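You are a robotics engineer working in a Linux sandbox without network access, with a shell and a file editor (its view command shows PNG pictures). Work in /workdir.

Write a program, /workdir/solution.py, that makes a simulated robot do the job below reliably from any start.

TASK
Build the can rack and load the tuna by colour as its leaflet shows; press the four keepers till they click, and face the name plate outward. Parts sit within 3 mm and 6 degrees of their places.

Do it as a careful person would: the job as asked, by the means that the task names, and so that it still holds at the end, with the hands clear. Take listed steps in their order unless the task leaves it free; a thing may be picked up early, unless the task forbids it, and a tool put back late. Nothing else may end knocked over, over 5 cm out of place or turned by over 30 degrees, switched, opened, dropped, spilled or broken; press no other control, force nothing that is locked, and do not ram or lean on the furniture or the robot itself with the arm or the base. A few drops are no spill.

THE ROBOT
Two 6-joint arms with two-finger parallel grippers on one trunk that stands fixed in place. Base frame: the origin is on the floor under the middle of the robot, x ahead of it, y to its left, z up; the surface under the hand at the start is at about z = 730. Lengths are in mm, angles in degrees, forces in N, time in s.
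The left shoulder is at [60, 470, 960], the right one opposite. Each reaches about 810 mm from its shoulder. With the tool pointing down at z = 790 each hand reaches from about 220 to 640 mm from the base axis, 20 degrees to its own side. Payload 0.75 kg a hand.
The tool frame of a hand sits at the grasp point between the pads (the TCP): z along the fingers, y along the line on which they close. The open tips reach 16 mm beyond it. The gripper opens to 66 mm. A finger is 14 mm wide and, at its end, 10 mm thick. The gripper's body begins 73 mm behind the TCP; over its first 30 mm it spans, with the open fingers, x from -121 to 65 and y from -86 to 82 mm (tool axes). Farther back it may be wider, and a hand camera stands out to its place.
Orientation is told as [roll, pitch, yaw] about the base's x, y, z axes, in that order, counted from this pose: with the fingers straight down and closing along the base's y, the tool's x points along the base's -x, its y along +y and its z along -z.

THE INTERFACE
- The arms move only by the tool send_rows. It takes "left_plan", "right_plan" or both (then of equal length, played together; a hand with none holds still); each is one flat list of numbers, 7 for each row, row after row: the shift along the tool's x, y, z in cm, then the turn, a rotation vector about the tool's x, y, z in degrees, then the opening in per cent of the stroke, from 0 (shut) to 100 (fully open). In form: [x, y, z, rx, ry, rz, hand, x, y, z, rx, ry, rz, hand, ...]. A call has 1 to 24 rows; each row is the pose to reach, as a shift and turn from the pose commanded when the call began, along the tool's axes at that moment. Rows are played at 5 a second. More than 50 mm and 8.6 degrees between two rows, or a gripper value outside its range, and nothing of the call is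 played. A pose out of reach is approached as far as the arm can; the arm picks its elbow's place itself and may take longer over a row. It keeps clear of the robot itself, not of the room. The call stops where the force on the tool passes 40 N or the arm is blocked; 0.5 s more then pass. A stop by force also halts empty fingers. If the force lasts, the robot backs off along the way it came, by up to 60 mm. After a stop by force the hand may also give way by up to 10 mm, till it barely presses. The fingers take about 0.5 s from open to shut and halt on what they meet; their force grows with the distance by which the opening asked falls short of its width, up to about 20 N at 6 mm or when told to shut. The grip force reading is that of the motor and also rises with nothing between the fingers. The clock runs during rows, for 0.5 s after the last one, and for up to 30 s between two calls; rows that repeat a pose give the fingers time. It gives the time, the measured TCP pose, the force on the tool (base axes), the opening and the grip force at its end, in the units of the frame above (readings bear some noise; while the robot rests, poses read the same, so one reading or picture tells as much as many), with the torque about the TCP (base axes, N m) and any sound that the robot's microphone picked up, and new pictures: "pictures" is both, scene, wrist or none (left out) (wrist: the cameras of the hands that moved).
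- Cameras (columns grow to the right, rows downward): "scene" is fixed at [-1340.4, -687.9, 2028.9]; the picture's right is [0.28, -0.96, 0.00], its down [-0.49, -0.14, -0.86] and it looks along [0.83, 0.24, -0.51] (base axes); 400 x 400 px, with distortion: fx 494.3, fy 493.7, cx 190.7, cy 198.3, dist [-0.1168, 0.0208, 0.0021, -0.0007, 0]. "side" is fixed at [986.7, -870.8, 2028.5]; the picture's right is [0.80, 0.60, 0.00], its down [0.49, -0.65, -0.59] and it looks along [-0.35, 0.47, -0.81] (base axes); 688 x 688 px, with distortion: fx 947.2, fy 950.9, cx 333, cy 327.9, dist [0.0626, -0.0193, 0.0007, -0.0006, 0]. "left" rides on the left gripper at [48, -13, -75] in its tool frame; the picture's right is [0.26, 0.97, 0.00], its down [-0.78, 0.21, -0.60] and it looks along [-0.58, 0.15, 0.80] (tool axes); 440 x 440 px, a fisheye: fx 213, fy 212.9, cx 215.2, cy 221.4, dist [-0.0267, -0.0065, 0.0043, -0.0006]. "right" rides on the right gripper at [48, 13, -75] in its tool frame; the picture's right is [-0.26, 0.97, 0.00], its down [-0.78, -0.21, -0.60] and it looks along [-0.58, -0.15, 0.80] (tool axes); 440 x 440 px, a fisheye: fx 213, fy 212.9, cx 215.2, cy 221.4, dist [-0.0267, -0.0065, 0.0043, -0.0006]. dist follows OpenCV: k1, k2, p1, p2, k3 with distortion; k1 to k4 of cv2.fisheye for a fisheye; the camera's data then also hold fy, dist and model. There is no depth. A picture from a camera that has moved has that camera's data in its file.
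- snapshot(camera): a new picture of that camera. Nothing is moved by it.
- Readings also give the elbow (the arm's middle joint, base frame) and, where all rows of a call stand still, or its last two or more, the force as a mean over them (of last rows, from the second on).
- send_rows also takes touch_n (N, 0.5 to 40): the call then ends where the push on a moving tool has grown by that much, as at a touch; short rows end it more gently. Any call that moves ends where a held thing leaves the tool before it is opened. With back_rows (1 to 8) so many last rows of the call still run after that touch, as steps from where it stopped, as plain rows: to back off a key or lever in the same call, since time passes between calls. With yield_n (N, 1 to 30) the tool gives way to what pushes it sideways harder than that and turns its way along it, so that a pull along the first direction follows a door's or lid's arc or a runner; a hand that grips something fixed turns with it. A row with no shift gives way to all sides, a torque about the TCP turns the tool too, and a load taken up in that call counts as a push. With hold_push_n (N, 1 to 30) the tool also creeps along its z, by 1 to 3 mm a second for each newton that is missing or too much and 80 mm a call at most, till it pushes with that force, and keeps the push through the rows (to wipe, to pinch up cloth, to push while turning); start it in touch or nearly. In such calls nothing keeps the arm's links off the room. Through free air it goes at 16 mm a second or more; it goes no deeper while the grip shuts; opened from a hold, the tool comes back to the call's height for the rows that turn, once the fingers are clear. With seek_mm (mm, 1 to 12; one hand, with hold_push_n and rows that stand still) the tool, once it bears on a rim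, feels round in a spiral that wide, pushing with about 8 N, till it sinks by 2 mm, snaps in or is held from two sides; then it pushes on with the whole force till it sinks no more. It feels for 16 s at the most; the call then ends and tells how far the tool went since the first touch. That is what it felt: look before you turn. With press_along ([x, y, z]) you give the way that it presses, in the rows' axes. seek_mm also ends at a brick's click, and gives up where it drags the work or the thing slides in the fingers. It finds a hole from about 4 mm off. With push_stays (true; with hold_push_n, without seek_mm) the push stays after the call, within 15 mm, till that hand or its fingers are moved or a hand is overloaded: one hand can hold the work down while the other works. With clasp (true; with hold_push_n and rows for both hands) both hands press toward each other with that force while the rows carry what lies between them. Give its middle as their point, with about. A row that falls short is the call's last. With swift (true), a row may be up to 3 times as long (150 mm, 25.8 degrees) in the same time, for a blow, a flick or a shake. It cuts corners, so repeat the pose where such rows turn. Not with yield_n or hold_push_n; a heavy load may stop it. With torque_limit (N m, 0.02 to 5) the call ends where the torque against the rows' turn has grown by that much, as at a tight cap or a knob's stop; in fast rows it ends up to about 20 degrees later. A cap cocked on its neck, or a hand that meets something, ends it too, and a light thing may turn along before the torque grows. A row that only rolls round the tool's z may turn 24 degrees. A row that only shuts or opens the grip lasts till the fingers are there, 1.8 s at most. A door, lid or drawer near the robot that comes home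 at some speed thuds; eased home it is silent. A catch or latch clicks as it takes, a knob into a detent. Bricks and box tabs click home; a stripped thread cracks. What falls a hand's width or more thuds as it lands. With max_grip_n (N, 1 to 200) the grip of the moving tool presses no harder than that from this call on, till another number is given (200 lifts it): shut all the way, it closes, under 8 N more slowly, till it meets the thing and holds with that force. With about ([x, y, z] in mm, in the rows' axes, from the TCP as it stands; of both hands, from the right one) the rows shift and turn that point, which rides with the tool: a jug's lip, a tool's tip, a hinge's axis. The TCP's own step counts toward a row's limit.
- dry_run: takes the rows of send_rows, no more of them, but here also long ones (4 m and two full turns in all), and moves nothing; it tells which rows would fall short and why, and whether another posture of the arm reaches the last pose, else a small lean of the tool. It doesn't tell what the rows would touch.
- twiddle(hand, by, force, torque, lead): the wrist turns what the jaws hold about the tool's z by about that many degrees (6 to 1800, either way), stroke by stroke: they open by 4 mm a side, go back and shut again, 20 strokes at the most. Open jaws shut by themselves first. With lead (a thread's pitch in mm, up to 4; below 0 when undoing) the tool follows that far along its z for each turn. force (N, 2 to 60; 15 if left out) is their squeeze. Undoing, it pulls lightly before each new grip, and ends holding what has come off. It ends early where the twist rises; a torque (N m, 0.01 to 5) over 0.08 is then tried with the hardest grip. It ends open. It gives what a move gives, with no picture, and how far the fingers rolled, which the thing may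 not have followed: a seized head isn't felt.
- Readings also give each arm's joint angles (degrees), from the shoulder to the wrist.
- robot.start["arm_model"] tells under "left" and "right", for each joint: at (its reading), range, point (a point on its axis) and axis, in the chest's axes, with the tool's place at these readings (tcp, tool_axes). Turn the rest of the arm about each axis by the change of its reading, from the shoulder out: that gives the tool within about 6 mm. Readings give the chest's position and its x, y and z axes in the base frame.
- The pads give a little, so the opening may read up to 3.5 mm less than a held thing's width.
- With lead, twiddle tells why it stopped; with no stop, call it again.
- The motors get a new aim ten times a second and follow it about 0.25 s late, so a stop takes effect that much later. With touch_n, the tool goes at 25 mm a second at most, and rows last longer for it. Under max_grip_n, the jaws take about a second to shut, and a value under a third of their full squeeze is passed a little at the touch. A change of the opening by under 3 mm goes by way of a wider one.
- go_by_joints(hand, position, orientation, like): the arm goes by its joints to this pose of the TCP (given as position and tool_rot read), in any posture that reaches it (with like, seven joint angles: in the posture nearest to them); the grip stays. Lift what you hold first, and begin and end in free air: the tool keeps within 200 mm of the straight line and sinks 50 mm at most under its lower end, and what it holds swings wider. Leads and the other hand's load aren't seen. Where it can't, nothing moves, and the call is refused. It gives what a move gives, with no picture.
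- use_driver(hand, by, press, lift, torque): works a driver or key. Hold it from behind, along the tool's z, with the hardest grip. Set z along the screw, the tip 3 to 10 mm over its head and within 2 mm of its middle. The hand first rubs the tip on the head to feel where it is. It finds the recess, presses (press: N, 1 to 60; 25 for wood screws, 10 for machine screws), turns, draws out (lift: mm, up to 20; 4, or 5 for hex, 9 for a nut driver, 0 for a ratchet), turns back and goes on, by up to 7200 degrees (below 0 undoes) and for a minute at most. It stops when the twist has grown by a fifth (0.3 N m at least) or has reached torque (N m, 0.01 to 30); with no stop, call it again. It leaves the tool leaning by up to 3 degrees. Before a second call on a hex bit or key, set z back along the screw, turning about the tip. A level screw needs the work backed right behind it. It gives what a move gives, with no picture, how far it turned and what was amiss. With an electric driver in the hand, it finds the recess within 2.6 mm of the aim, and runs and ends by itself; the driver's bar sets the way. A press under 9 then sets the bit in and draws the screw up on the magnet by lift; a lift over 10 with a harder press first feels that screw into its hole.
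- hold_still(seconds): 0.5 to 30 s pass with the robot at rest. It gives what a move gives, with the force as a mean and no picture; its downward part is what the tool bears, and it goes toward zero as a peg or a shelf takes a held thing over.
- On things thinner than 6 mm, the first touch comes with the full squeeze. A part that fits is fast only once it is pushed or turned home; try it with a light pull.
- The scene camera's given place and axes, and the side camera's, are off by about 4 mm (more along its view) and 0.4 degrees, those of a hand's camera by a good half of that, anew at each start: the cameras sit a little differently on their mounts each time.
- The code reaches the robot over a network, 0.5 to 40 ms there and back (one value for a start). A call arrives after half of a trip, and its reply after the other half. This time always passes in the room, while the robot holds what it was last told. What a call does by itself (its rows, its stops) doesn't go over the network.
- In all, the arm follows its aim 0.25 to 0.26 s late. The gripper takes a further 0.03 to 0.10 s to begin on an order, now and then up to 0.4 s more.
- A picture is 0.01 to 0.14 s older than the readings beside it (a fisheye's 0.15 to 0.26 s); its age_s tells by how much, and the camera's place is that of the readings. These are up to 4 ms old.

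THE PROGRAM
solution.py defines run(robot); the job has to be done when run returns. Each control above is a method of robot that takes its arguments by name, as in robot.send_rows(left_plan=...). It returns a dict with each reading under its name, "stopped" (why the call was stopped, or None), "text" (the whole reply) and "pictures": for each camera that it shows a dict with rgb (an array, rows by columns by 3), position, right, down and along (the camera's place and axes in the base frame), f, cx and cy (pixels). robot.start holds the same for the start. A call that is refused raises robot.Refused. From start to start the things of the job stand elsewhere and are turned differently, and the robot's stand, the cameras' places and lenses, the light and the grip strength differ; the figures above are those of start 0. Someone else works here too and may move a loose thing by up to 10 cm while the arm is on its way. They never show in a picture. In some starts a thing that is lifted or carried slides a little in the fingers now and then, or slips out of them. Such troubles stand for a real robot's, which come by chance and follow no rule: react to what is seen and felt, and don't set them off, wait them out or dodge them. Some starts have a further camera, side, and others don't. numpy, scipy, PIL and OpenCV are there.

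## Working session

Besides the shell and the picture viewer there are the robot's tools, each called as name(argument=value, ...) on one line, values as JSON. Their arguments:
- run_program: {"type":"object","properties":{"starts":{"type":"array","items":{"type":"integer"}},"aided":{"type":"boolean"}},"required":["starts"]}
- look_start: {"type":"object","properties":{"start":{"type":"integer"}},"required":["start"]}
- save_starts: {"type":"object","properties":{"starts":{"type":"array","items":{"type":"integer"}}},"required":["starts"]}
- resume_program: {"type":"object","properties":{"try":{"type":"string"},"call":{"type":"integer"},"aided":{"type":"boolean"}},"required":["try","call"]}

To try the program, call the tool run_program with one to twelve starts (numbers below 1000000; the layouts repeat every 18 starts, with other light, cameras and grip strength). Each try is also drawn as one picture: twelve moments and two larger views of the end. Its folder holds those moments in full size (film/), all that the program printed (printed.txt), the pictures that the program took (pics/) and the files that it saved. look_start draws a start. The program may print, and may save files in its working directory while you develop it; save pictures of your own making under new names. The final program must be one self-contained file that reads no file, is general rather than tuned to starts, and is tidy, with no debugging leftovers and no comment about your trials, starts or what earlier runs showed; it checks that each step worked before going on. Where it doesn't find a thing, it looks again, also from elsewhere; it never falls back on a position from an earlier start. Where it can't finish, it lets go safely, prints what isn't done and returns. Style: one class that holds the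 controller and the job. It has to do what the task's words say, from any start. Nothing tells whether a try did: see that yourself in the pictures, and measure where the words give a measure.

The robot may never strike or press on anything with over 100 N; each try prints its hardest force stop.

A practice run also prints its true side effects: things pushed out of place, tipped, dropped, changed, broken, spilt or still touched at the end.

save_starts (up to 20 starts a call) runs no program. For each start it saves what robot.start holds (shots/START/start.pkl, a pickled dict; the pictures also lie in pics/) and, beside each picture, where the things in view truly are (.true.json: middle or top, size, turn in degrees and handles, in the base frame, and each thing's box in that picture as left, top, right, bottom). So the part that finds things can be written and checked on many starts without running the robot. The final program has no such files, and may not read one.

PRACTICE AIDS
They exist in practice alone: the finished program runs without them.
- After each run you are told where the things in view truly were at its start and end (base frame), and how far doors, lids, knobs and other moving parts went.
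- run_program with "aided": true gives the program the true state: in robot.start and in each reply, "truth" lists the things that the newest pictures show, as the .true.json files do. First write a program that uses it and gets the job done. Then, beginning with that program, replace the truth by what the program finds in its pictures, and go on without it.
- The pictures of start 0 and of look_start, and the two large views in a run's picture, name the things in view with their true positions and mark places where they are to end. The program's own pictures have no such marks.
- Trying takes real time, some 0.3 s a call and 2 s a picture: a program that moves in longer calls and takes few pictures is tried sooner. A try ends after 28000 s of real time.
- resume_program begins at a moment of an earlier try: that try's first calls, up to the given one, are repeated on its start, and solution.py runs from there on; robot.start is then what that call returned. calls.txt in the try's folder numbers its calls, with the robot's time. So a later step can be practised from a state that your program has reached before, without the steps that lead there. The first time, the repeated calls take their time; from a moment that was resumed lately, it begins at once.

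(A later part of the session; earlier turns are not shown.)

```bash
cd /workdir; cat dev/t.py; echo ------; cat dev/state.py; echo ------; cat dev/m2.py; echo -----; cat dev/mock.py | head -120; ls runs | tail -8; nproc
```

```text
# ---- dev tail
import pickle, time, traceback, os
ONLY = None
STATE = None
DROP = {}
CAP = 800
#CONFIG
T0 = time.time()
class Tap:
    def __init__(s, robot):
        s.r, s.start, s.Refused, s.rec, s.t, s.truth, s.pics = robot, robot.start, robot.Refused, [], 0, {}, 0
    def __getattr__(s, name):
        def call(**k):
            if len(s.rec) > CAP: raise RuntimeError('cap')
            reply = getattr(s.r, name)(**k)
            s.rec.append((name, k, {a: ({c: {e: f for e, f in d.items() if e != 'rgb'} for c, d in b.items()} if a == 'pictures' and b else b) for a, b in reply.items()}))
            s.t = reply.get('time', s.t); s.last = reply if 'time' in reply else getattr(s, 'last', None)
            if name == 'snapshot': s.pics += 1; s.truth = reply.get('truth') or []
            extra = [l for l in reply.get('text', '').split('\n') if any(w in l.lower() for w in ('sound', 'click', 'thud', 'heard', 'short', 'reach'))]
            if reply.get('stopped') or extra: log('!! %s %s %s' % (name, reply.get('stopped'), extra))
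            return reply
        return call
LOG = Record(f=None, depth=0, job=None, hook=None)
def log(text):
    r = LOG.job.robot
    LOG.f.write('%3d p%-3d %4.0fs %s%s\n' % (len(r.rec), r.pics, r.t, ' ' * LOG.depth, text)); LOG.f.flush()
def v(a, n=1): return '(' + ' '.join('%.*f' % (n, x) for x in np.ravel(a)) + ')'
def tag(x):
    if isinstance(x, Record):
        if hasattr(x, 'grasp'): return '%s[%s]%s c%.1f play%s' % (x.arm.name[0].upper(), v(apply(x.grasp.tool, PAD), 0), v(x.grasp.tool[:3, 2]), x.cost, getattr(x, 'play', ''))
        if hasattr(x, 'kind'): return '%s%d' % (x.kind.name, x.slot.start // 6)
        if hasattr(x, 'shoulder'): return x.name[0].upper()
        if hasattr(x, 'number'): return '#%d%s' % (x.number, x.name)
        if hasattr(x, 'rgb'): return 'view'
        return getattr(x, 'name', 'rec')
    if isinstance(x, list): return '[' + ', '.join(map(tag, x[:4])) + ']' if x and not isinstance(x[0], (np.ndarray, tuple)) else '[%d]' % len(x)
    if isinstance(x, np.ndarray): return v(x[:3, 3] if x.shape == (4, 4) else x, 0)
    if isinstance(x, float): return '%.1f' % x
    return '' if callable(x) else str(x)
WORDS = {'side': 'stepped side', 'rod': 'collared rod', 'can': 'tuna', 'plate': 'name plate', 'plinth': 'plinth'}
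def state(job, part):
    at = job.where(part); out = 'share %.2f' % part.share
    if part.parent in job.arms: out += ' held ' + v(gap(inv(part.local), part.grip0)) if hasattr(part, 'grip0') else ''
    place = getattr(job, 'current', None)
    if place is not None and job.plinth:
        rel = inv(job.goal(place)) @ at
        if np.linalg.norm(rel[:3, 3]) < 60: out += ' vs place ' + ''.join(map(v, misfit(part.kind, rel)))
    truth = job.robot.truth or []; mid = apply(at, part.shape.middle)
    same = [t for t in truth if WORDS.get(part.kind.name, '?') in t['name'] and 'centre' in t]; pl = [t for t in truth if 'plinth' in t['name']]
    if same:
        t = min(same, key=lambda t: np.linalg.norm(mid - t['centre'])); err = mid - t['centre']
        if pl: err = err - (apply(job.where(job.plinth), (0, 0, -10)) - pl[0]['centre'])
        out += ' err%s %s tilt %s' % ('P' if pl else '', v(err), t.get('tilt'))
    return out
def wrap_method(name, after=None, before=False):
    f = getattr(Job, name)
    def g(self, *a, **k):
        if before: log('%s %s' % (name, ' '.join(map(tag, a)))); LOG.depth += 1
        t0 = time.process_time(); out = f(self, *a, **k)
        if before: LOG.depth -= 1
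        text = after(self, out, *a) if after else ''
        if text is not None: log('%s%s -> %s %s%s' % (name, '' if before else ' ' + ' '.join(map(tag, a[:2])), tag(out), text, ' [%.0fs cpu]' % (time.process_time() - t0) if time.process_time() - t0 > 8 else ''))
        if LOG.hook: LOG.hook(self, name, out, a)
        return out
    setattr(Job, name, g)
def after_grab(job, out, part, step):
    if out: part.grip0 = inv(part.local)
    return 'width %.1f' % step.arm.width
def force(job, arm): return 'F' + v(job.robot.last[arm.name + '_wrist_force'], 0)
_fill = Job.fill
def fill(job, place):
    if ONLY is not None and place.number not in ONLY: return True
    job.current = place
    if not place.part:
        pickle.dump(({k: x for k, x in vars(job).items() if k != 'robot'}, len(job.robot.rec)), open('state%02d.pkl' % place.number, 'wb'))
    return _fill(job, place)
Job.fill = fill
for n in ('fill', 'put', 'hand_over', 'pick', 'inspect', 'look_over', 'press', 'set_down', 'review', 'find_plinth', 'finish'):
    if hasattr(Job, n): wrap_method(n, lambda *a: None, True)
wrap_method('grab', after_grab)
wrap_method('plan'); wrap_method('lose'); wrap_method('forget')
wrap_method('discover', lambda j, o, *a: ' '.join('%s%s%.2f' % (p.colour or '', v(j.where(p)[:3, 3], 0), p.share) for p in o) if o else None)
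wrap_method('check', lambda j, o, arm, part, *a: state(j, part) + ''.join(' MISS' + tag(m) for m in a if m.misses))
wrap_method('seat', lambda j, o, arm, tools, *a: 'left ' + v(apply(j.where(arm), PAD) - apply(tools[-1], PAD)) + force(j, arm) + ' push %.0f' % a[0])
wrap_method('judge', lambda j, o, arm, part, place: 'OK' if place.part else 'REJECTED')
for n in ('travel', 'glide'): wrap_method(n, lambda j, o, *a: None if o else '')
wrap_method('synchronise', lambda j, o, arm: None if arm.in_step else 'NOT IN STEP')
OBS, VIEWS, CUR = [], {}, Record(part=None)
_fit, _match, _picture = fit_shape, Job.match, Job.picture
def fit_shape(view, shape, at, cov, others=()):
    f = _fit(view, shape, at, cov, others)
    if CUR.part: OBS.append(Record(pic=LOG.job.robot.pics, call=len(LOG.job.robot.rec), tag=tag(CUR.part), shape=shape, at=at, cov=cov, others=[(s, a.astype(np.float32)) for s, a in others], fit=Record(**vars(f))))
    return f
def match(s, view, part):
    CUR.part = part; o = _match(s, view, part); CUR.part = None; return o
def picture(s, arm):
    v = _picture(s, arm)
    VIEWS[s.robot.pics] = Record(focal=v.focal, centre=v.centre, dist=v.dist, free=np.packbits(v.free), balance=arm.balance, camera=s.camera(arm), name=arm.name, parts=[(tag(p), p.shape, s.where(p)) for p in s.parts],
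        job=pickle.dumps(Record(arms=[Record(q=a.q, local=a.local, offsets=a.offsets, mount=a.mount, width=a.width) for a in s.arms])))
    return v
Job.match, Job.picture = match, picture
_put = Job.put
def put(s, part, place, step):
    by = DROP.pop(place.number, None)
    if by is not None:
        arm = part.parent; s.travel(arm, shifted(s.where(arm), np.array(by, float))); log('TEST DROP'); s.set_grip(arm, OPEN); s.set_grip(arm, 0)
        return False
    return _put(s, part, place, step)
Job.put = put
def run(robot):
    LOG.f = open('log.txt', 'w'); tap = Tap(robot)
    if STATE:
        job = Job.__new__(Job); vars(job).update(pickle.load(open(STATE, 'rb'))[0]); job.robot = tap
    else: job = Job(tap)
    LOG.job = job
    try:
        if STATE: job.survey = lambda: True
        job.work(); job.finish()
    except Exception:
        log(traceback.format_exc())
    finally:
        pickle.dump((robot.start, tap.rec), open('rec.pkl', 'wb')); pickle.dump((OBS, VIEWS), open('obs.pkl', 'wb'))
        if job.plinth: pickle.dump([(tag(p), p.colour, p.place and p.place.number, job.where(p)) for p in job.parts], open('end.pkl', 'wb'))
    print('done', sum(p.part is not None for p in job.places), len(tap.rec), 'cpu %.0f wall %.0f' % (time.process_time(), time.time() - T0))
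------
exec(open('/workdir/dev/tools.py').read()); exec(open('/workdir/dev/cand.py').read())
def getstate(run,n,fresh=True):
    run=glob.glob('/workdir/runs/'+run+'*')[0]; job=Job.__new__(Job); vars(job).update(pickle.load(open(run+'/state%02d.pkl'%n,'rb'))[0]); job.robot=None
    if fresh:
        job.kinds={k.name:k for k in (plinth_kind(),side_kind(),rod_kind(),can_kind(),keeper_kind(),plate_kind())}
        for p in job.parts: p.kind=job.kinds.get(p.kind.name,p.kind); p.shape=getattr(p.kind,"tracked",p.shape)
    return job
def name(p): return '%s%d'%(p.kind.name,p.slot.start//6)
def step(s): return '%s%s%s c%.1f p%s sk%.0f'%(s.arm.name[0].upper(),apply(s.grasp.tool,PAD).round().astype(int),s.grasp.tool[:3,2].round(1),s.cost,str(getattr(s,'play',''))+(' sp%.1f'%s.space if hasattr(s,'space') else ''),np.linalg.norm(turn_vector(inv(s.symmetry@s.grasp.tool)@s.tool)) if hasattr(s,'symmetry') else 0)
def getview(run,job,n):
    run=glob.glob('/workdir/runs/'+run+'*')[0]
    if run not in _OBS: _OBS[run]=pickle.load(open(run+'/obs.pkl','rb'))
    d=_OBS[run][1][n]; files=sorted(f for f in glob.glob(run+'/p/*.png') if not os.path.basename(f).startswith('000'))
    for a,b in zip(job.arms,pickle.loads(d.job).arms): vars(a).update(vars(b))
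    rgb=cv2.imread(files[n-1])[...,::-1].astype(np.float32)*d.balance
    return Record(rgb=rgb.astype(np.float32),focal=d.focal,centre=d.centre,dist=d.dist,free=np.unpackbits(d.free)[:440*440].reshape(440,440)>0,kept={},arm=job.arms[d.name=='right'])
_OBS={}
_gs=getstate
def getstate(run,n,fresh=True):
    job=_gs(run,n,fresh)
    for f in job.fixtures:
        if fresh and abs(np.ptp(f.shape.corners[:,1])-220)<1: f.shape=job.kinds['rod'].stand
    return job
------
# dry test of the skills on the kinematic mock with perfect sight
exec(open('/workdir/dev/world.py').read()); exec(open('/workdir/dev/t.py').read()); os.chdir('/tmp'); CAP=9999
job=world(int(sys.argv[1])); m=job.robot; job.robot=Tap(m); LOG.f=open('/tmp/log%s.txt'%sys.argv[1],'w'); LOG.job=job
Job.observe=lambda s,v,p,k=0: True
Job.inspect=lambda s,p: vars(p).update(inspected=True,lost=False)
g=Job.grab
def grab(s,part,step):
    m.width_of=lambda n,w: max(w,step.grasp.width-1.0); return g(s,part,step)
Job.grab=grab
ju=Job.judge
def judge(s,arm,part,place):
    s.believe(part,s.plinth,s.goal(place),1,1); ju(s,arm,part,place)
    if 'pop' in sys.argv and place.number==9: s.listen({'text':'heard: pop'})
Job.judge=judge
se=Job.seat
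def seat(s,*a): s.clicks+=s.current.name=='keeper'; return se(s,*a)
Job.seat=seat
if 'down' in sys.argv:
    pu=Job.put
    Job.put=lambda s,part,place,step: part.failures>=2 and pu(s,part,place,step)
for p in job.places: print(p.name[:2],int(job.fill(p)),end=' ',flush=True)
if all(p.part for p in job.places): job.review()
job.finish()
print(m.calls,m.pics,m.t,time.process_time())
-----
class Mock:
    class Refused(Exception): pass
    def __init__(s,n):
        s.start=pickle.load(open(f'/workdir/shots/{n}/start.pkl','rb')); s.start['truth']=json.load(open(f'/workdir/shots/{n}/pics/000_scene.true.json'))['things']
        s.arms={k:new_arm(s.start,k) for k in ('left','right')}; s.t=0; s.calls=0; s.pics=0; s.rng=np.random.default_rng(n); s.width_of=lambda name,w: w
        for k,a in s.arms.items(): a.cmd=tool_pose(s.start,k); a.q=angles(a,a.cmd); a.w=66; a.asked=66
    def to(s,a,T,j):
        a.cmd=T; c=angles(a,T); assert c[2]>3,('reach',c); sag,play=lag(a,c); c=c+sag+j; a.q=np.clip(a.q,c-play,c+play)
    def reply(s):
        r={'stopped':None,'time':s.t,'text':''}; s.calls+=1
        for k,a in s.arms.items():
            T=chain(a,a.q)[0]; r[k+'_position']=T[:3,3].round(1); r[k+'_tool_rot']=Rotation.from_matrix(T[:3,:3]@DOWN).as_euler('xyz',degrees=True).round(1); r[k+'_width']=a.w; r[k+'_wrist_force']=[0,0,0]; r[k+'_ft_torque']=[0,0,0]; r[k+'_joint angles']=[0]*7
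        return r
    def send_rows(s,**k):
        for n,a in s.arms.items():
            if n+'_plan' in k:
                rows=np.reshape(k[n+'_plan'],(-1,7)); assert 1<=len(rows)<=24; c0=a.cmd; j=s.rng.uniform(-1,1,6)*[.05,.05,.05,.3,.3,.3]
                for r in rows:
                    T=c0@pose(r[:3]*10,turn(r[3:6])); g=gap(T,a.cmd); assert np.linalg.norm(g[:3])<50 and np.linalg.norm(g[3:])<8.6 and 0<=r[6]<=100,('row',g); s.to(a,T,j)
                    if abs(r[6]*.66-a.asked)>1e-6: a.asked=r[6]*.66; a.w=s.width_of(n,a.asked)
        s.t+=.5+.2*len(rows); return s.reply()
    def go_by_joints(s,hand,position,orientation,like=None):
        s.to(s.arms[hand],pose(position,Rotation.from_euler('xyz',orientation,degrees=True).as_matrix()@DOWN),0); s.t+=1; return s.reply()
    def snapshot(s,camera): s.pics+=1; return {'pictures':s.start['pictures'],'text':''}
017_start178
017_start183
018_start1803
018_start1804
018_start1812
018_start1816
018_start1817
018_start1821
2
```

```bash
cd /workdir; grep -n "fill #10" runs/018_start1803/log.txt; awk '/fill #10/{f=1} f{print; n++} n>62{exit}' runs/018_start1803/log.txt | cut -c1-220
```

```text
256:328 p128  875s fill #10plate
328 p128  875s fill #10plate
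328 p128  875s  plan [plate6] #10plate -> [R[(0 25 26)](0.0 0.0 -1.0) c1.9 play22.0, L[(0 -54 31)](0.0 0.7 -0.8) c7.0 play16, L[(0 -54 31)](0.0 0.7 -0.8) c10.9 play6.0] 
328 p128  875s  pick R[(0 25 26)](0.0 0.0 -1.0) c1.9 play22.0
331 p129  889s   check R plate6 -> True share 0.84 errP (0.3 1.5 0.7) tilt 0
333 p130  891s   check R plate6 -> True share 0.86 errP (0.2 1.8 0.8) tilt 0
335 p131  892s   check R plate6 -> True share 0.88 errP (0.5 1.9 0.7) tilt 0
336 p131  894s   grab plate6 R[(0 25 26)](0.0 0.0 -1.0) c1.9 play22.0 -> True width 1.8
338 p132  895s   check R plate6 -> True share 0.83 held (0.1 -0.2 0.4 -0.4 0.2 -0.1) errP (0.9 2.4 -0.1) tilt 0
338 p132  895s  plan [plate6] #10plate -> [R[(0 25 26)](-0.0 -0.0 -1.0) c0.0 play, L[(0 -54 31)](0.0 0.7 -0.8) c6.9 play16, L[(0 -54 31)](0.0 0.7 -0.8) c10.8 play6.0] 
338 p132  895s  hand_over plate6 L[(0 -54 31)](0.0 0.7 -0.8) c6.9 play16
341 p133  905s   check R plate6 -> True share 0.89 held (0.1 -0.2 0.4 -0.4 0.2 -0.0) errP (-0.6 2.7 0.2) tilt 88
344 p134  914s   check L plate6 -> None share 0.89 held (0.1 -0.2 0.4 -0.4 0.2 -0.0) errP (-0.3 2.7 -0.1) tilt 88
346 p135  916s   check L plate6 -> True share 0.67 held (0.0 0.0 1.0 -0.6 0.2 -0.0) errP (-0.6 2.6 -0.7) tilt 88
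348 p136  917s   check L plate6 -> True share 0.74 held (-0.2 -0.4 1.9 2.3 -0.3 0.0) errP (-1.1 2.7 -1.0) tilt 88
349 p136  918s   !! send_rows None ['left hand out of reach, approached as far as the arm can: row 1 (row 1: the arm would meet the other arm; short by 8.0 mm and 3.0 degrees)']
349 p136  918s   glide L (428 -2 947) -> False 
351 p136  921s   grab plate6 L[(0 -54 31)](0.0 0.7 -0.8) c6.9 play16 -> False width 19.2
353 p136  928s  plan [plate6] #10plate -> [R[(-0 25 28)](0.0 0.0 -1.0) c0.0 play, L[(-8 -34 18)](0.9 0.5 0.0) c4.4 play16, R[(9 30 18)](-1.0 0.0 0.0) c3.2 play16, L[(0 -54 30)](0.0 0.6 -0.8) c6.0 play16]  [11s cpu]
353 p136  928s  hand_over plate6 L[(-8 -34 18)](0.9 0.5 0.0) c4.4 play16
357 p137  953s   check R plate6 -> True share 0.88 held (0.1 -1.7 2.7 2.3 0.4 0.2) errP (0.3 1.9 0.5) tilt 41
359 p138  957s   check L plate6 -> True share 0.75 held (0.2 -2.5 0.2 0.4 0.5 0.0) errP (1.1 -0.6 0.4) tilt 41
361 p139  959s   check L plate6 -> True share 0.70 held (0.2 -2.8 0.4 0.3 0.5 -0.1) errP (0.5 -0.8 0.1) tilt 41
363 p140  960s   check L plate6 -> True share 0.72 held (0.2 -3.0 0.4 0.3 0.4 -0.1) errP (0.8 -0.9 0.0) tilt 41
364 p140  962s   grab plate6 L[(-8 -34 18)](0.9 0.5 0.0) c4.4 play16 -> True width 35.0
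368 p141  968s   check L plate6 -> True share 0.68 held (-0.2 -0.6 -0.4 1.3 -0.1 0.1) errP (0.8 -0.2 0.2) tilt 42
368 p141  968s  plan [plate6] #10plate -> [L[(-8 -34 18)](0.9 0.5 0.0) c0.0 play, R[(9 30 18)](-1.0 0.0 0.0) c3.1 play16, L[(0 -54 31)](0.0 0.7 -0.8) c8.7 play16, L[(0 -54 31)](0.0 0.7 -0.8) c10.9 play6.0] 
368 p141  968s  hand_over plate6 R[(9 30 18)](-1.0 0.0 0.0) c3.1 play16
370 p142  974s   check L plate6 -> True share 0.77 held (-2.2 -2.3 -0.9 1.3 -0.4 -0.8) errP (1.2 -2.7 -2.4) tilt 90
372 p143  980s   check R plate6 -> True share 0.71 held (-1.1 -1.1 -1.0 1.5 -0.6 -0.9) errP (1.1 0.5 -0.6) tilt 90
374 p144  981s   check R plate6 -> True share 0.57 held (-0.7 -0.9 -1.1 1.5 -0.8 -0.1) errP (1.2 0.8 -0.0) tilt 90
376 p145  983s   check R plate6 -> True share 0.57 held (-0.5 -0.8 -1.0 1.6 -0.7 0.1) errP (1.1 0.2 -0.7) tilt 90
377 p145  984s   grab plate6 R[(9 30 18)](-1.0 0.0 0.0) c3.1 play16 -> True width 34.6
381 p146  993s   check R plate6 -> True share 0.55 held (-2.4 4.1 -0.2 -0.3 0.1 3.4) errP (1.0 0.9 2.4) tilt 90
381 p146  993s  plan [plate6] #10plate -> [R[(7 34 18)](-1.0 -0.1 0.0) c0.0 play, L[(0 -54 30)](0.0 0.6 -0.8) c5.8 play16, L[(0 -54 30)](0.0 0.6 -0.8) c11.8 play6.0] 
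381 p146  993s  hand_over plate6 L[(0 -54 30)](0.0 0.6 -0.8) c5.8 play16
383 p147  996s   check R plate6 -> True share 0.82 held (-1.1 2.8 -0.1 -0.2 -0.2 2.0) errP (0.5 1.9 2.7) tilt 97
386 p148 1004s   check L plate6 -> True share 0.67 held (-0.8 2.0 0.1 -0.1 -0.5 0.5) errP (1.2 1.8 3.3) tilt 97
388 p149 1006s   check L plate6 -> True share 0.64 held (-0.9 2.0 0.1 -0.1 -0.6 0.4) errP (0.4 1.7 3.5) tilt 97
391 p150 1008s   check L plate6 -> True share 0.64 held (-0.8 2.0 0.1 -0.1 -0.5 0.4) errP (0.6 1.5 3.2) tilt 97
392 p150 1010s   !! send_rows stopped in row 2 (right hand): the held thing left the tool; the commanded pose is now the measured one []
392 p150 1010s   lose R -> None 
392 p150 1010s   grab plate6 L[(0 -54 30)](0.0 0.6 -0.8) c5.8 play16 -> True width 1.9
396 p151 1017s   check L plate6 -> True share 0.72 held (0.0 -0.0 0.0 -0.1 -0.4 -0.1) errP (0.9 1.4 3.1) tilt 97
396 p151 1017s  plan [plate6] #10plate -> [L[(0 -53 32)](0.0 0.6 -0.8) c0.0 play, L[(0 -53 32)](0.0 0.6 -0.8) c9.0 play6.0] 
396 p151 1017s  put plate6 #10plate L[(0 -53 32)](0.0 0.6 -0.8) c9.0 play6.0
401 p152 1032s   check L plate6 -> True share 0.86 held (0.1 0.0 0.2 -0.2 -0.5 -0.1) vs place (0.9 -2.9 28.8)(-0.3 -0.1 0.5) errP (-1.1 7.3 0.9) tilt 1
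403 p153 1034s   check L plate6 -> True share 0.88 held (0.1 0.0 0.3 -0.2 -0.5 -0.0) vs place (0.4 3.1 17.3)(3.8 0.0 0.2) errP (-0.3 7.6 0.4) tilt 4
405 p154 1035s   check L plate6 -> True share 0.91 held (0.1 0.0 0.4 -0.1 -0.5 -0.1) vs place (1.8 3.1 17.6)(3.6 -0.4 -0.1) errP (-0.5 7.5 0.6) tilt 4
407 p155 1037s   check L plate6 -> True share 0.90 held (0.1 0.1 0.4 -0.1 -0.5 -0.1) vs place (1.2 2.8 18.2)(3.7 -0.2 -0.2) errP (-1.0 6.9 0.3) tilt 4
408 p155 1043s   seat L [5] -> True left (0.8 -0.3 1.4)F(-8 5 3) push 2
409 p156 1043s   check L plate6 -> True share 0.92 held (0.2 -0.9 1.1 -7.1 0.3 0.1) vs place (-0.4 5.3 9.1)(7.3 -0.9 0.4) errP (-0.1 5.6 2.0) tilt 6
409 p156 1043s   glide L (588 70 810) -> False 
410 p156 1045s  plan [plate6] #10plate -> [L[(0 -54 32)](-0.0 0.5 -0.9) c0.0 play, R[(0 0 26)](0.0 -1.0 -0.3) c4.0 play16, L[(0 -54 31)](0.0 0.7 -0.8) c5.4 play16, L[(0 -54 31)](0.0 0.7 -0.8) c11.1 play6.0] 
410 p156 1045s  hand_over plate6 R[(0 0 26)](0.0 -1.0 -0.3) c4.0 play16
412 p157 1050s   check L plate6 -> True share 0.81 held (0.4 -1.1 -0.2 -6.2 -0.2 0.1) errP (0.0 6.2 0.2) tilt 36
414 p158 1055s   check R plate6 -> True share 0.76 held (0.7 -0.7 -2.5 -9.0 0.0 1.2) errP (1.8 7.8 4.7) tilt 36
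416 p159 1058s   check R plate6 -> False share 0.76 held (0.7 -0.7 -2.5 -9.0 0.0 1.2) errP (1.3 7.8 5.1) tilt 36
417 p159 1060s   grab plate6 R[(0 0 26)](0.0 -1.0 -0.3) c4.0 play16 -> True width 2.4
421 p160 1068s   check R plate6 -> True share 0.82 held (-0.5 -0.5 5.6 2.1 -0.1 0.8) errP (0.3 6.8 0.2) tilt 36
421 p160 1068s  plan [plate6] #10plate -> [R[(-0 -0 32)](0.0 -1.0 -0.3) c0.0 play, L[(0 -54 31)](0.0 0.7 -0.8) c5.4 play16, L[(0 -54 31)](0.0 0.7 -0.8) c11.2 play6.0] 
421 p160 1068s  hand_over plate6 L[(0 -54 31)](0.0 0.7 -0.8) c5.4 play16
423 p161 1071s   check R plate6 -> True share 0.82 held (-0.4 -0.3 5.6 2.1 -0.0 0.8) errP (-0.7 6.3 0.4) tilt 65
425 p162 1076s   check L plate6 -> True share 0.78 held (0.2 -0.2 7.0 11.5 -1.5 -2.6) errP (-0.4 9.4 -0.6) tilt 65
```

```bash
cd /workdir; awk '/fill #10/{f=1} /fill #11/{exit} f{print}' runs/018_start1821/log.txt | cut -c1-220; cat dev/vo.py | head -30
```

```text
349 p136  908s fill #10plate
349 p136  908s  plan [plate6] #10plate -> [R[(0 25 26)](0.0 0.0 -1.0) c2.3 play22.0, L[(0 -54 31)](0.0 0.7 -0.8) c7.0 play16, L[(0 -54 31)](0.0 0.7 -0.8) c10.7 play6.0] 
349 p136  908s  pick R[(0 25 26)](0.0 0.0 -1.0) c2.3 play22.0
352 p137  924s   check R plate6 -> True share 0.83 errP (-0.9 0.2 1.8) tilt 0
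354 p138  925s   check R plate6 -> True share 0.82 errP (-0.8 0.3 1.8) tilt 0
356 p139  927s   check R plate6 -> True share 0.85 errP (-0.8 0.3 1.5) tilt 0
357 p139  928s   grab plate6 R[(0 25 26)](0.0 0.0 -1.0) c2.3 play22.0 -> True width 1.8
359 p140  930s   check R plate6 -> True share 0.89 held (0.2 -0.9 1.1 -2.6 0.1 -0.1) errP (-0.4 2.4 0.2) tilt 4
359 p140  930s  plan [plate6] #10plate -> [R[(0 23 26)](-0.0 -0.0 -1.0) c0.0 play, L[(0 -54 31)](0.0 0.7 -0.8) c6.8 play16, L[(0 -54 31)](0.0 0.7 -0.8) c10.7 play6.0] 
359 p140  930s  hand_over plate6 L[(0 -54 31)](0.0 0.7 -0.8) c6.8 play16
362 p141  939s   check R plate6 -> True share 0.87 held (0.2 -0.9 1.1 -2.7 0.2 -0.1) errP (-2.8 2.5 -0.1) tilt 88
365 p142  948s   check L plate6 -> None share 0.87 held (0.2 -0.9 1.1 -2.7 0.2 -0.1) errP (-3.1 2.8 -0.6) tilt 88
367 p143  950s   check L plate6 -> True share 0.54 held (0.0 -1.1 2.9 -1.4 -0.1 0.2) errP (-1.9 2.9 -0.1) tilt 88
369 p144  952s   check L plate6 -> True share 0.56 held (-0.1 -1.6 3.6 -1.4 -0.2 0.2) errP (-1.0 2.3 -0.7) tilt 88
371 p144  955s   grab plate6 L[(0 -54 31)](0.0 0.7 -0.8) c6.8 play16 -> True width 2.0
376 p145  968s   check L plate6 -> None share 0.56 held (0.0 0.0 0.0 0.0 0.0 0.0) errP (-0.3 2.9 -0.8) tilt 88
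376 p145  968s  plan [plate6] #10plate -> [L[(-0 -54 31)](-0.0 0.7 -0.8) c0.0 play, L[(-0 -54 31)](-0.0 0.7 -0.8) c7.5 play6.0] 
376 p145  968s  put plate6 #10plate L[(-0 -54 31)](-0.0 0.7 -0.8) c7.5 play6.0
379 p146  979s   check L plate6 -> True share 0.87 held (0.0 -0.4 -0.3 0.8 0.3 1.1) vs place (2.4 -2.7 35.8)(-0.6 -0.3 -1.0) errP (-2.6 0.1 7.9) tilt 8
381 p147  980s   check L plate6 -> True share 0.88 held (0.0 -0.6 -0.4 1.0 0.2 1.3) vs place (-2.9 -4.0 30.9)(-3.6 0.3 -0.0) errP (-2.5 -1.1 8.0) tilt 11
383 p148  982s   check L plate6 -> True share 0.92 held (-0.0 -0.7 -0.4 1.0 0.2 1.3) vs place (-3.4 -3.5 28.0)(-3.4 0.1 0.6) errP (-1.9 -0.5 7.1) tilt 9
385 p149  984s   check L plate6 -> True share 0.83 held (-0.0 -0.7 -0.6 0.8 0.2 1.2) vs place (-2.5 -3.2 27.1)(-3.3 -0.0 0.6) errP (-2.7 -0.8 6.2) tilt 9
387 p149  991s   seat L [5] -> True left (2.8 -4.2 7.9)F(4 -2 10) push 2
388 p150  991s   check L plate6 -> False share 0.83 held (-0.0 -0.7 -0.6 0.8 0.2 1.2) vs place (-2.8 5.2 13.6)(1.2 0.4 0.1) errP (-2.0 1.3 1.8) tilt 1
390 p151  993s   check L plate6 -> None share 0.83 held (-0.0 -0.7 -0.6 0.8 0.2 1.2) vs place (-0.2 3.1 26.1)(3.7 0.4 -0.1) errP (-1.9 2.0 1.2) tilt 3
391 p151  999s   seat L [5] -> True left (4.5 -2.7 7.6)F(-5 4 8) push 2
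392 p152  999s   check L plate6 -> True share 0.86 held (-0.1 -1.3 -1.3 -2.2 0.2 0.7) vs place (-4.6 6.2 17.0)(3.9 0.8 0.4) errP (-1.3 -0.7 5.2) tilt 1
394 p153 1001s   check L plate6 -> True share 0.96 held (-0.1 -1.5 -1.0 -2.6 0.1 0.6) vs place (-0.3 -0.9 18.9)(-3.0 -0.2 0.7) errP (-1.7 -1.1 2.0) tilt 4
396 p154 1003s   check L plate6 -> True share 0.93 held (-0.1 -1.6 -0.8 -3.1 -0.0 0.4) vs place (-1.0 -1.7 28.4)(-3.3 0.3 0.0) errP (-1.2 -1.4 2.5) tilt 5
398 p155 1005s   check L plate6 -> True share 0.95 held (-0.1 -1.8 -0.5 -3.3 -0.2 0.4) vs place (-1.1 -3.4 24.4)(-3.3 0.4 0.4) errP (-1.2 -0.7 2.5) tilt 5
400 p155 1012s   seat L [5] -> True left (-0.4 -1.0 -1.4)F(-3 2 4) push 2
401 p156 1012s   check L plate6 -> None share 0.95 held (-0.1 -1.8 -0.5 -3.3 -0.2 0.4) vs place (0.5 0.3 3.6)(0.2 -0.0 -0.2) errP (-1.5 -0.4 2.7) tilt 1 MISSrod19
405 p157 1017s  check L plate6 -> None share 0.95 vs place (0.6 0.1 3.0)(0.2 0.1 -0.3) errP (-1.7 -0.1 3.1) tilt 0
407 p158 1023s  judge L plate6 -> None OK
# python dev/vo.py RUN pic[:tag] ... : draws the recorded fits (expected magenta, fitted red) into v/a.png
exec(open('/workdir/dev/tools.py').read())
def getobs(name):
    run=glob.glob('/workdir/runs/'+name+'*')[0]; OBS,V=pickle.load(open(run+'/obs.pkl','rb'))
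    files=sorted(f for f in glob.glob(run+'/p/*.png') if not os.path.basename(f).startswith('000'))
    def view(n):
        d=V[n]; rgb=cv2.imread(files[n-1])[...,::-1].astype(np.float32)*d.balance
        return Record(rgb=rgb.astype(np.float32),focal=d.focal,centre=d.centre,dist=d.dist,free=np.unpackbits(d.free)[:440*440].reshape(440,440)>0,kept={},camera=d.camera,parts=d.parts)
    return OBS,view
if __name__=='__main__' and sys.argv[0].endswith('vo.py'):
    OBS,view=getobs(sys.argv[1]); ims=[]; sc=float(os.environ.get('S',1.5))
    for a in sys.argv[2:]:
        n,_,t=a.partition(':'); v=view(int(n)); v.rgb=v.rgb.clip(0,255); os_=[o for o in OBS if o.pic==int(n) and o.tag.startswith(t)]
        for o in os_: print(n,o.tag,'share %.2f seen %.0f merit %.2f'%(o.fit.share,o.fit.seen,o.fit.merit),gap(o.fit.at,o.at).round(1),'sig',np.sqrt(np.diag(o.cov)).round(1))
        im=draw(v,[(os_[0].shape,os_[-1].fit.at),(os_[0].shape,os_[0].at)][:int(os.environ.get('K',2))] if os_ and t else [],sc,others=os_[0].others if os_ else (),mask=False)
        cv2.putText(im,a,(5,18),0,.6,(255,255,255),2); ims.append(im)
    w=int(os.environ.get('W',2)); w=min(w,len(ims)); ims+=[ims[0]*0]*(-len(ims)%w)
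    cv2.imwrite('/workdir/v/a.png',np.vstack([np.hstack(ims[k:k+w]) for k in range(0,len(ims),w)]))
```

```bash
cd /workdir; S=1.5 W=2 python dev/vo.py 018_start1803 151:plate 152:plate 155:plate 156:plate; S=1.5 W=2 python - <<'E'
import shutil; shutil.copy('/workdir/v/a.png','/workdir/v/b.png')
E
S=1.5 W=2 python dev/vo.py 018_start1821 145:plate 146:plate 149:plate 156:plate
```

```text
151 plate6 share 0.72 seen 143 merit 0.72 [-0.4 -0.2 -0.2  0.2 -0.4 -0.1] sig [1.3 1.9 2.4 2.  1.1 1.1]
152 plate6 share 0.86 seen 285 merit 0.86 [-0.1 -0.   0.1  0.1 -0.   0.1] sig [0.6 1.6 1.6 1.4 0.6 0.3]
155 plate6 share 0.90 seen 280 merit 0.90 [-0.   0.   0.1  0.   0.  -0. ] sig [0.5 1.7 1.6 1.4 0.4 0.3]
156 plate6 share 0.66 seen 178 merit 0.65 [ 0.6 -0.1 -0.7  0.6  0.   0.3] sig [0.5 1.7 1.6 1.4 0.4 0.3]
156 plate6 share 0.92 seen 240 merit 0.92 [ 2.6 -4.5 -6.7  6.5  2.2  1.3] sig [2.3 4.7 6.4 5.9 1.7 1.5]
145 plate6 share 0.70 seen 28 merit 0.70 [ 0.   0.7  0.4 -0.4  0.2 -0.1] sig [1.3 2.6 1.7 2.  1.1 1.1]
146 plate6 share 0.87 seen 74 merit 0.86 [-1.1 -0.7 -0.2  1.  -0.9  0.1] sig [1.3 2.7 1.7 2.1 1.1 1.1]
149 plate6 share 0.83 seen 64 merit 0.82 [-0.   0.5  0.1 -0.2  0.1 -0.1] sig [0.8 1.9 1.6 2.  0.9 0.7]
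156 plate6 share 0.00 seen 0 merit 0.00 [0. 0. 0. 0. 0. 0.] sig [1.5 3.8 2.8 4.4 1.6 0.9]
```

View /workdir/v/b.png

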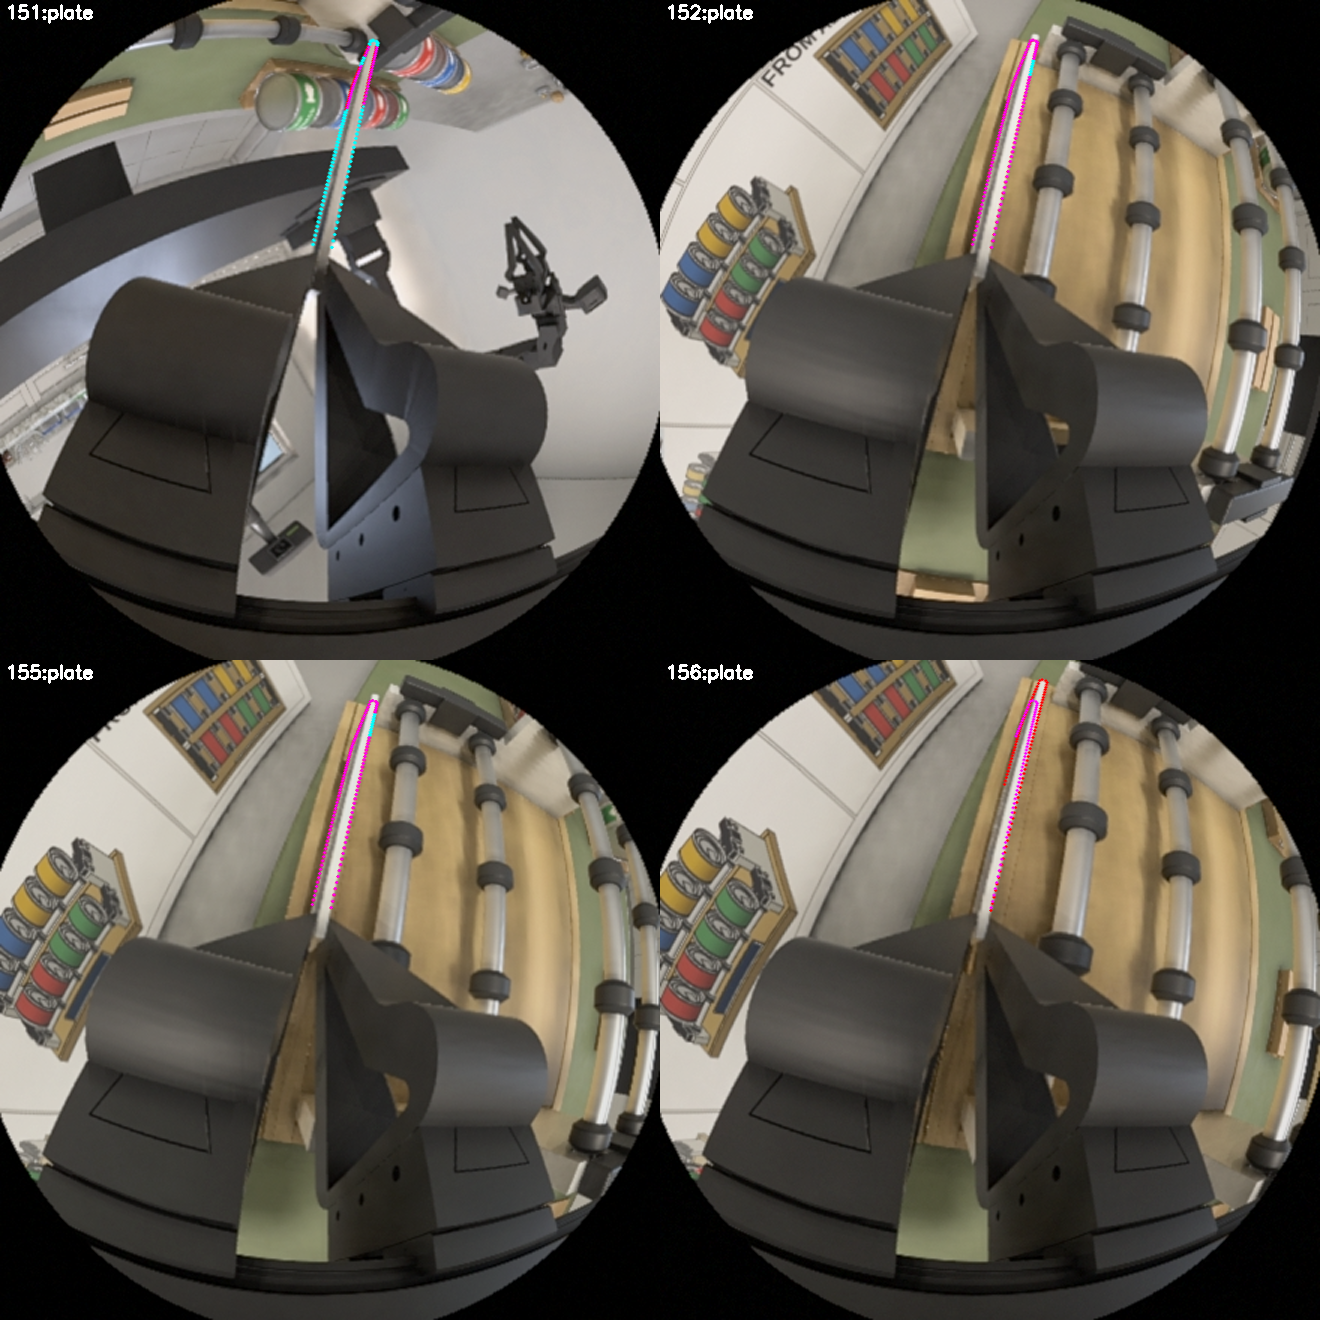

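View /workdir/v/a.png

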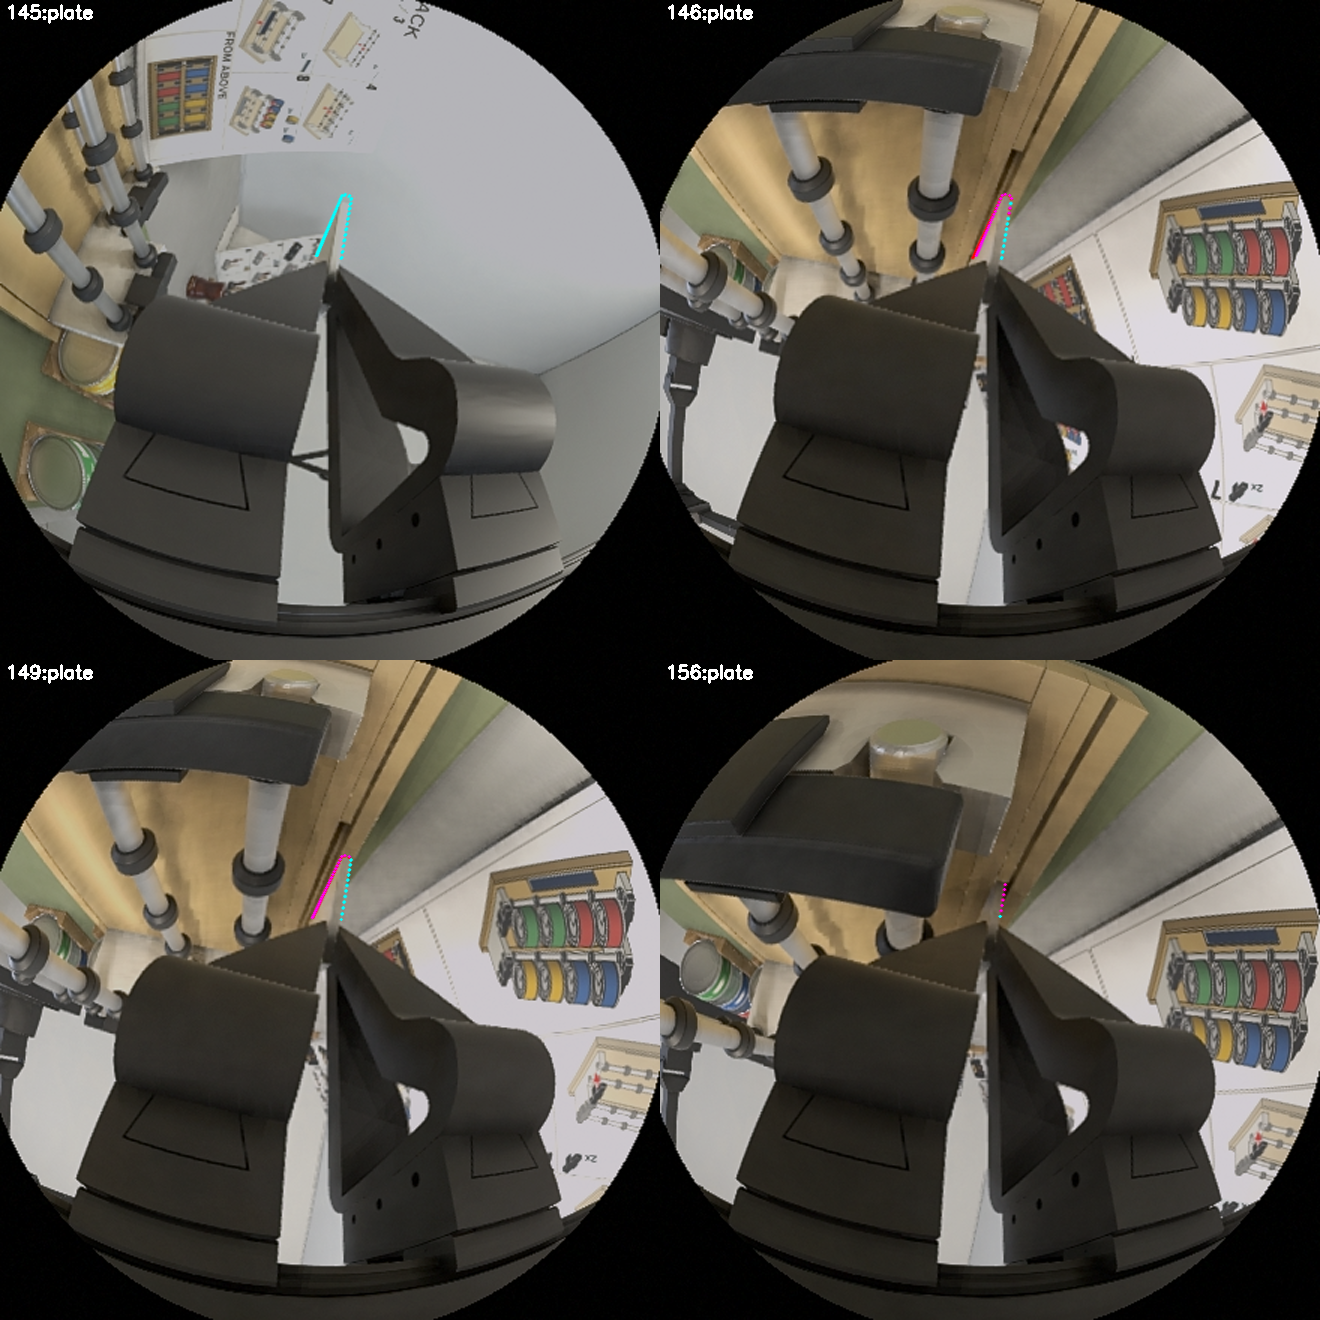

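```bash
cd /workdir; for r in runs/015_* runs/016_* runs/017_* runs/018_*; do [ -f $r/log.txt ] && awk -v r=$(basename $r) '/fill #10/{f=1} /fill #11/{f=0} f&&/ seat /{s++} f&&/ put /{p++; g=$7" "$8" "$9} f&&/hand_over/{h++} END{if(p) printf "%s puts %d seats %d passes %d %s\n", r,p,s,h,g}' $r/log.txt; done | cut -c1-100; cat dev/ed.py; cat dev/world.py | head -40
```

```text
015_start126 puts 1 seats 1 passes 0 R[(0 0 27)](-0.0
015_start127 puts 1 seats 1 passes 0 R[(0 -1 25)](-0.0
015_start131 puts 1 seats 1 passes 0 R[(0 -26 25)](-0.0
015_start133 puts 1 seats 2 passes 0 R[(0 1 27)](-0.0
015_start135 puts 1 seats 3 passes 0 R[(0 -1 27)](-0.0
015_start137 puts 1 seats 1 passes 0 L[(0 24 27)](-0.0
015_start138 puts 1 seats 2 passes 0 R[(0 -0 26)](0.0
015_start142 puts 1 seats 1 passes 0 R[(0 -25 28)](-0.0
016_start144 puts 1 seats 1 passes 0 R[(-0 -1 26)](0.0
016_start146 puts 1 seats 1 passes 0 R[(0 -1 25)](-0.0
016_start148 puts 1 seats 1 passes 0 R[(-0 1 26)](0.0
016_start150 puts 1 seats 1 passes 0 L[(0 25 27)](0.0
016_start152 puts 1 seats 1 passes 0 R[(0 -1 26)](-0.0
016_start154 puts 1 seats 1 passes 0 L[(0 -25 26)](-0.0
016_start156 puts 1 seats 3 passes 0 R[(0 1 26)](0.0
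016_start157 puts 1 seats 1 passes 0 R[(0 -1 26)](-0.0
016_start158 puts 1 seats 1 passes 0 L[(0 26 26)](-0.0
016_start159 puts 1 seats 2 passes 0 L[(-0 25 26)](-0.0
016_start161 puts 4 seats 13 passes 2 R[(0 -1 25)](0.0
017_start162 puts 1 seats 1 passes 0 R[(0 -0 26)](-0.0
017_start168 puts 1 seats 1 passes 0 R[(0 -0 25)](-0.0
017_start173 puts 1 seats 1 passes 0 L[(0 24 26)](0.0
018_start1803 puts 3 seats 10 passes 11 L[(-1 -57 30)](-0.0
018_start1804 puts 1 seats 2 passes 0 R[(-0 1 27)](0.0
018_start1812 puts 1 seats 2 passes 0 R[(0 0 27)](-0.0
018_start1816 puts 1 seats 2 passes 0 R[(-0 -0 23)](0.0
018_start1817 puts 1 seats 1 passes 0 R[(0 0 27)](0.0
018_start1821 puts 1 seats 3 passes 1 L[(-0 -54 31)](-0.0
def sub(path, old, new):
    path='/workdir/src/'+path+'.py' if '/' not in path else path
    s=open(path).read(); assert s.count(old)==1,(path,old[:50],s.count(old)); open(path,'w').write(s.replace(old,new))
def span(path, a, b, new):
    path='/workdir/src/'+path+'.py' if '/' not in path else path
    s=open(path).read(); i=s.index(a); j=s.index(b,i) if b else len(s); open(path,'w').write(s[:i]+new+s[j:])
exec(open('/workdir/dev/tools.py').read()); exec(open('/workdir/dev/mock.py').read())
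COL={(-162,-189):'green',(-162,-251):'blue',(-162,-313):'red',(-162,-375):'green',(-52,-189):'yellow',(-52,-251):'red',(-52,-313):'blue',(-52,-375):'yellow'}
def world(n):
    m=Mock(n); job=Job(m); T=m.start['truth']; p=[t for t in T if t['name']=='bamboo plinth'][0]; c=np.array(p['centre'])
    job.plinth=job.add_part(job.kinds['plinth'],pose((c[0],c[1],762),yaw=p['yaw']+90),1,1)
    if n==3: c=c+(-20,14,0)
    job.mat=job.add_part(mat_kind(),pose((c[0]-42,c[1]-3,742)),1,1); job.fixtures.append(Record(shape=surroundings(),parent=job.mat,local=np.eye(4)))
    def add(name,x,y,yaw=0,rest=0,z=742,col=None):
        K=job.kinds[name]; q=job.add_part(K,pose((c[0]+x,c[1]+y,z),yaw=yaw)@K.rests[rest],1,1); q.colour=col
        if K.stand: job.fixtures.append(Record(shape=K.stand,parent=q,local=np.eye(4)))
    for x in (28,80): add('side',x,282,-90)
    for x in (-178,-138,-98,-58): add('rod',x,282)
    add('plate',-161,0,col='blue')
    for (x,y),col in COL.items(): add('can',x,y,col=col)
    r=np.random.default_rng(n)
    for k,(x,y,z) in enumerate(((25,-240,742),(-80,-460,730),(-205,-100,742),(110,-440,730))): add('keeper',x,y,r.uniform(0,360),(0,0,0,n%3)[k],z)
    return job
```

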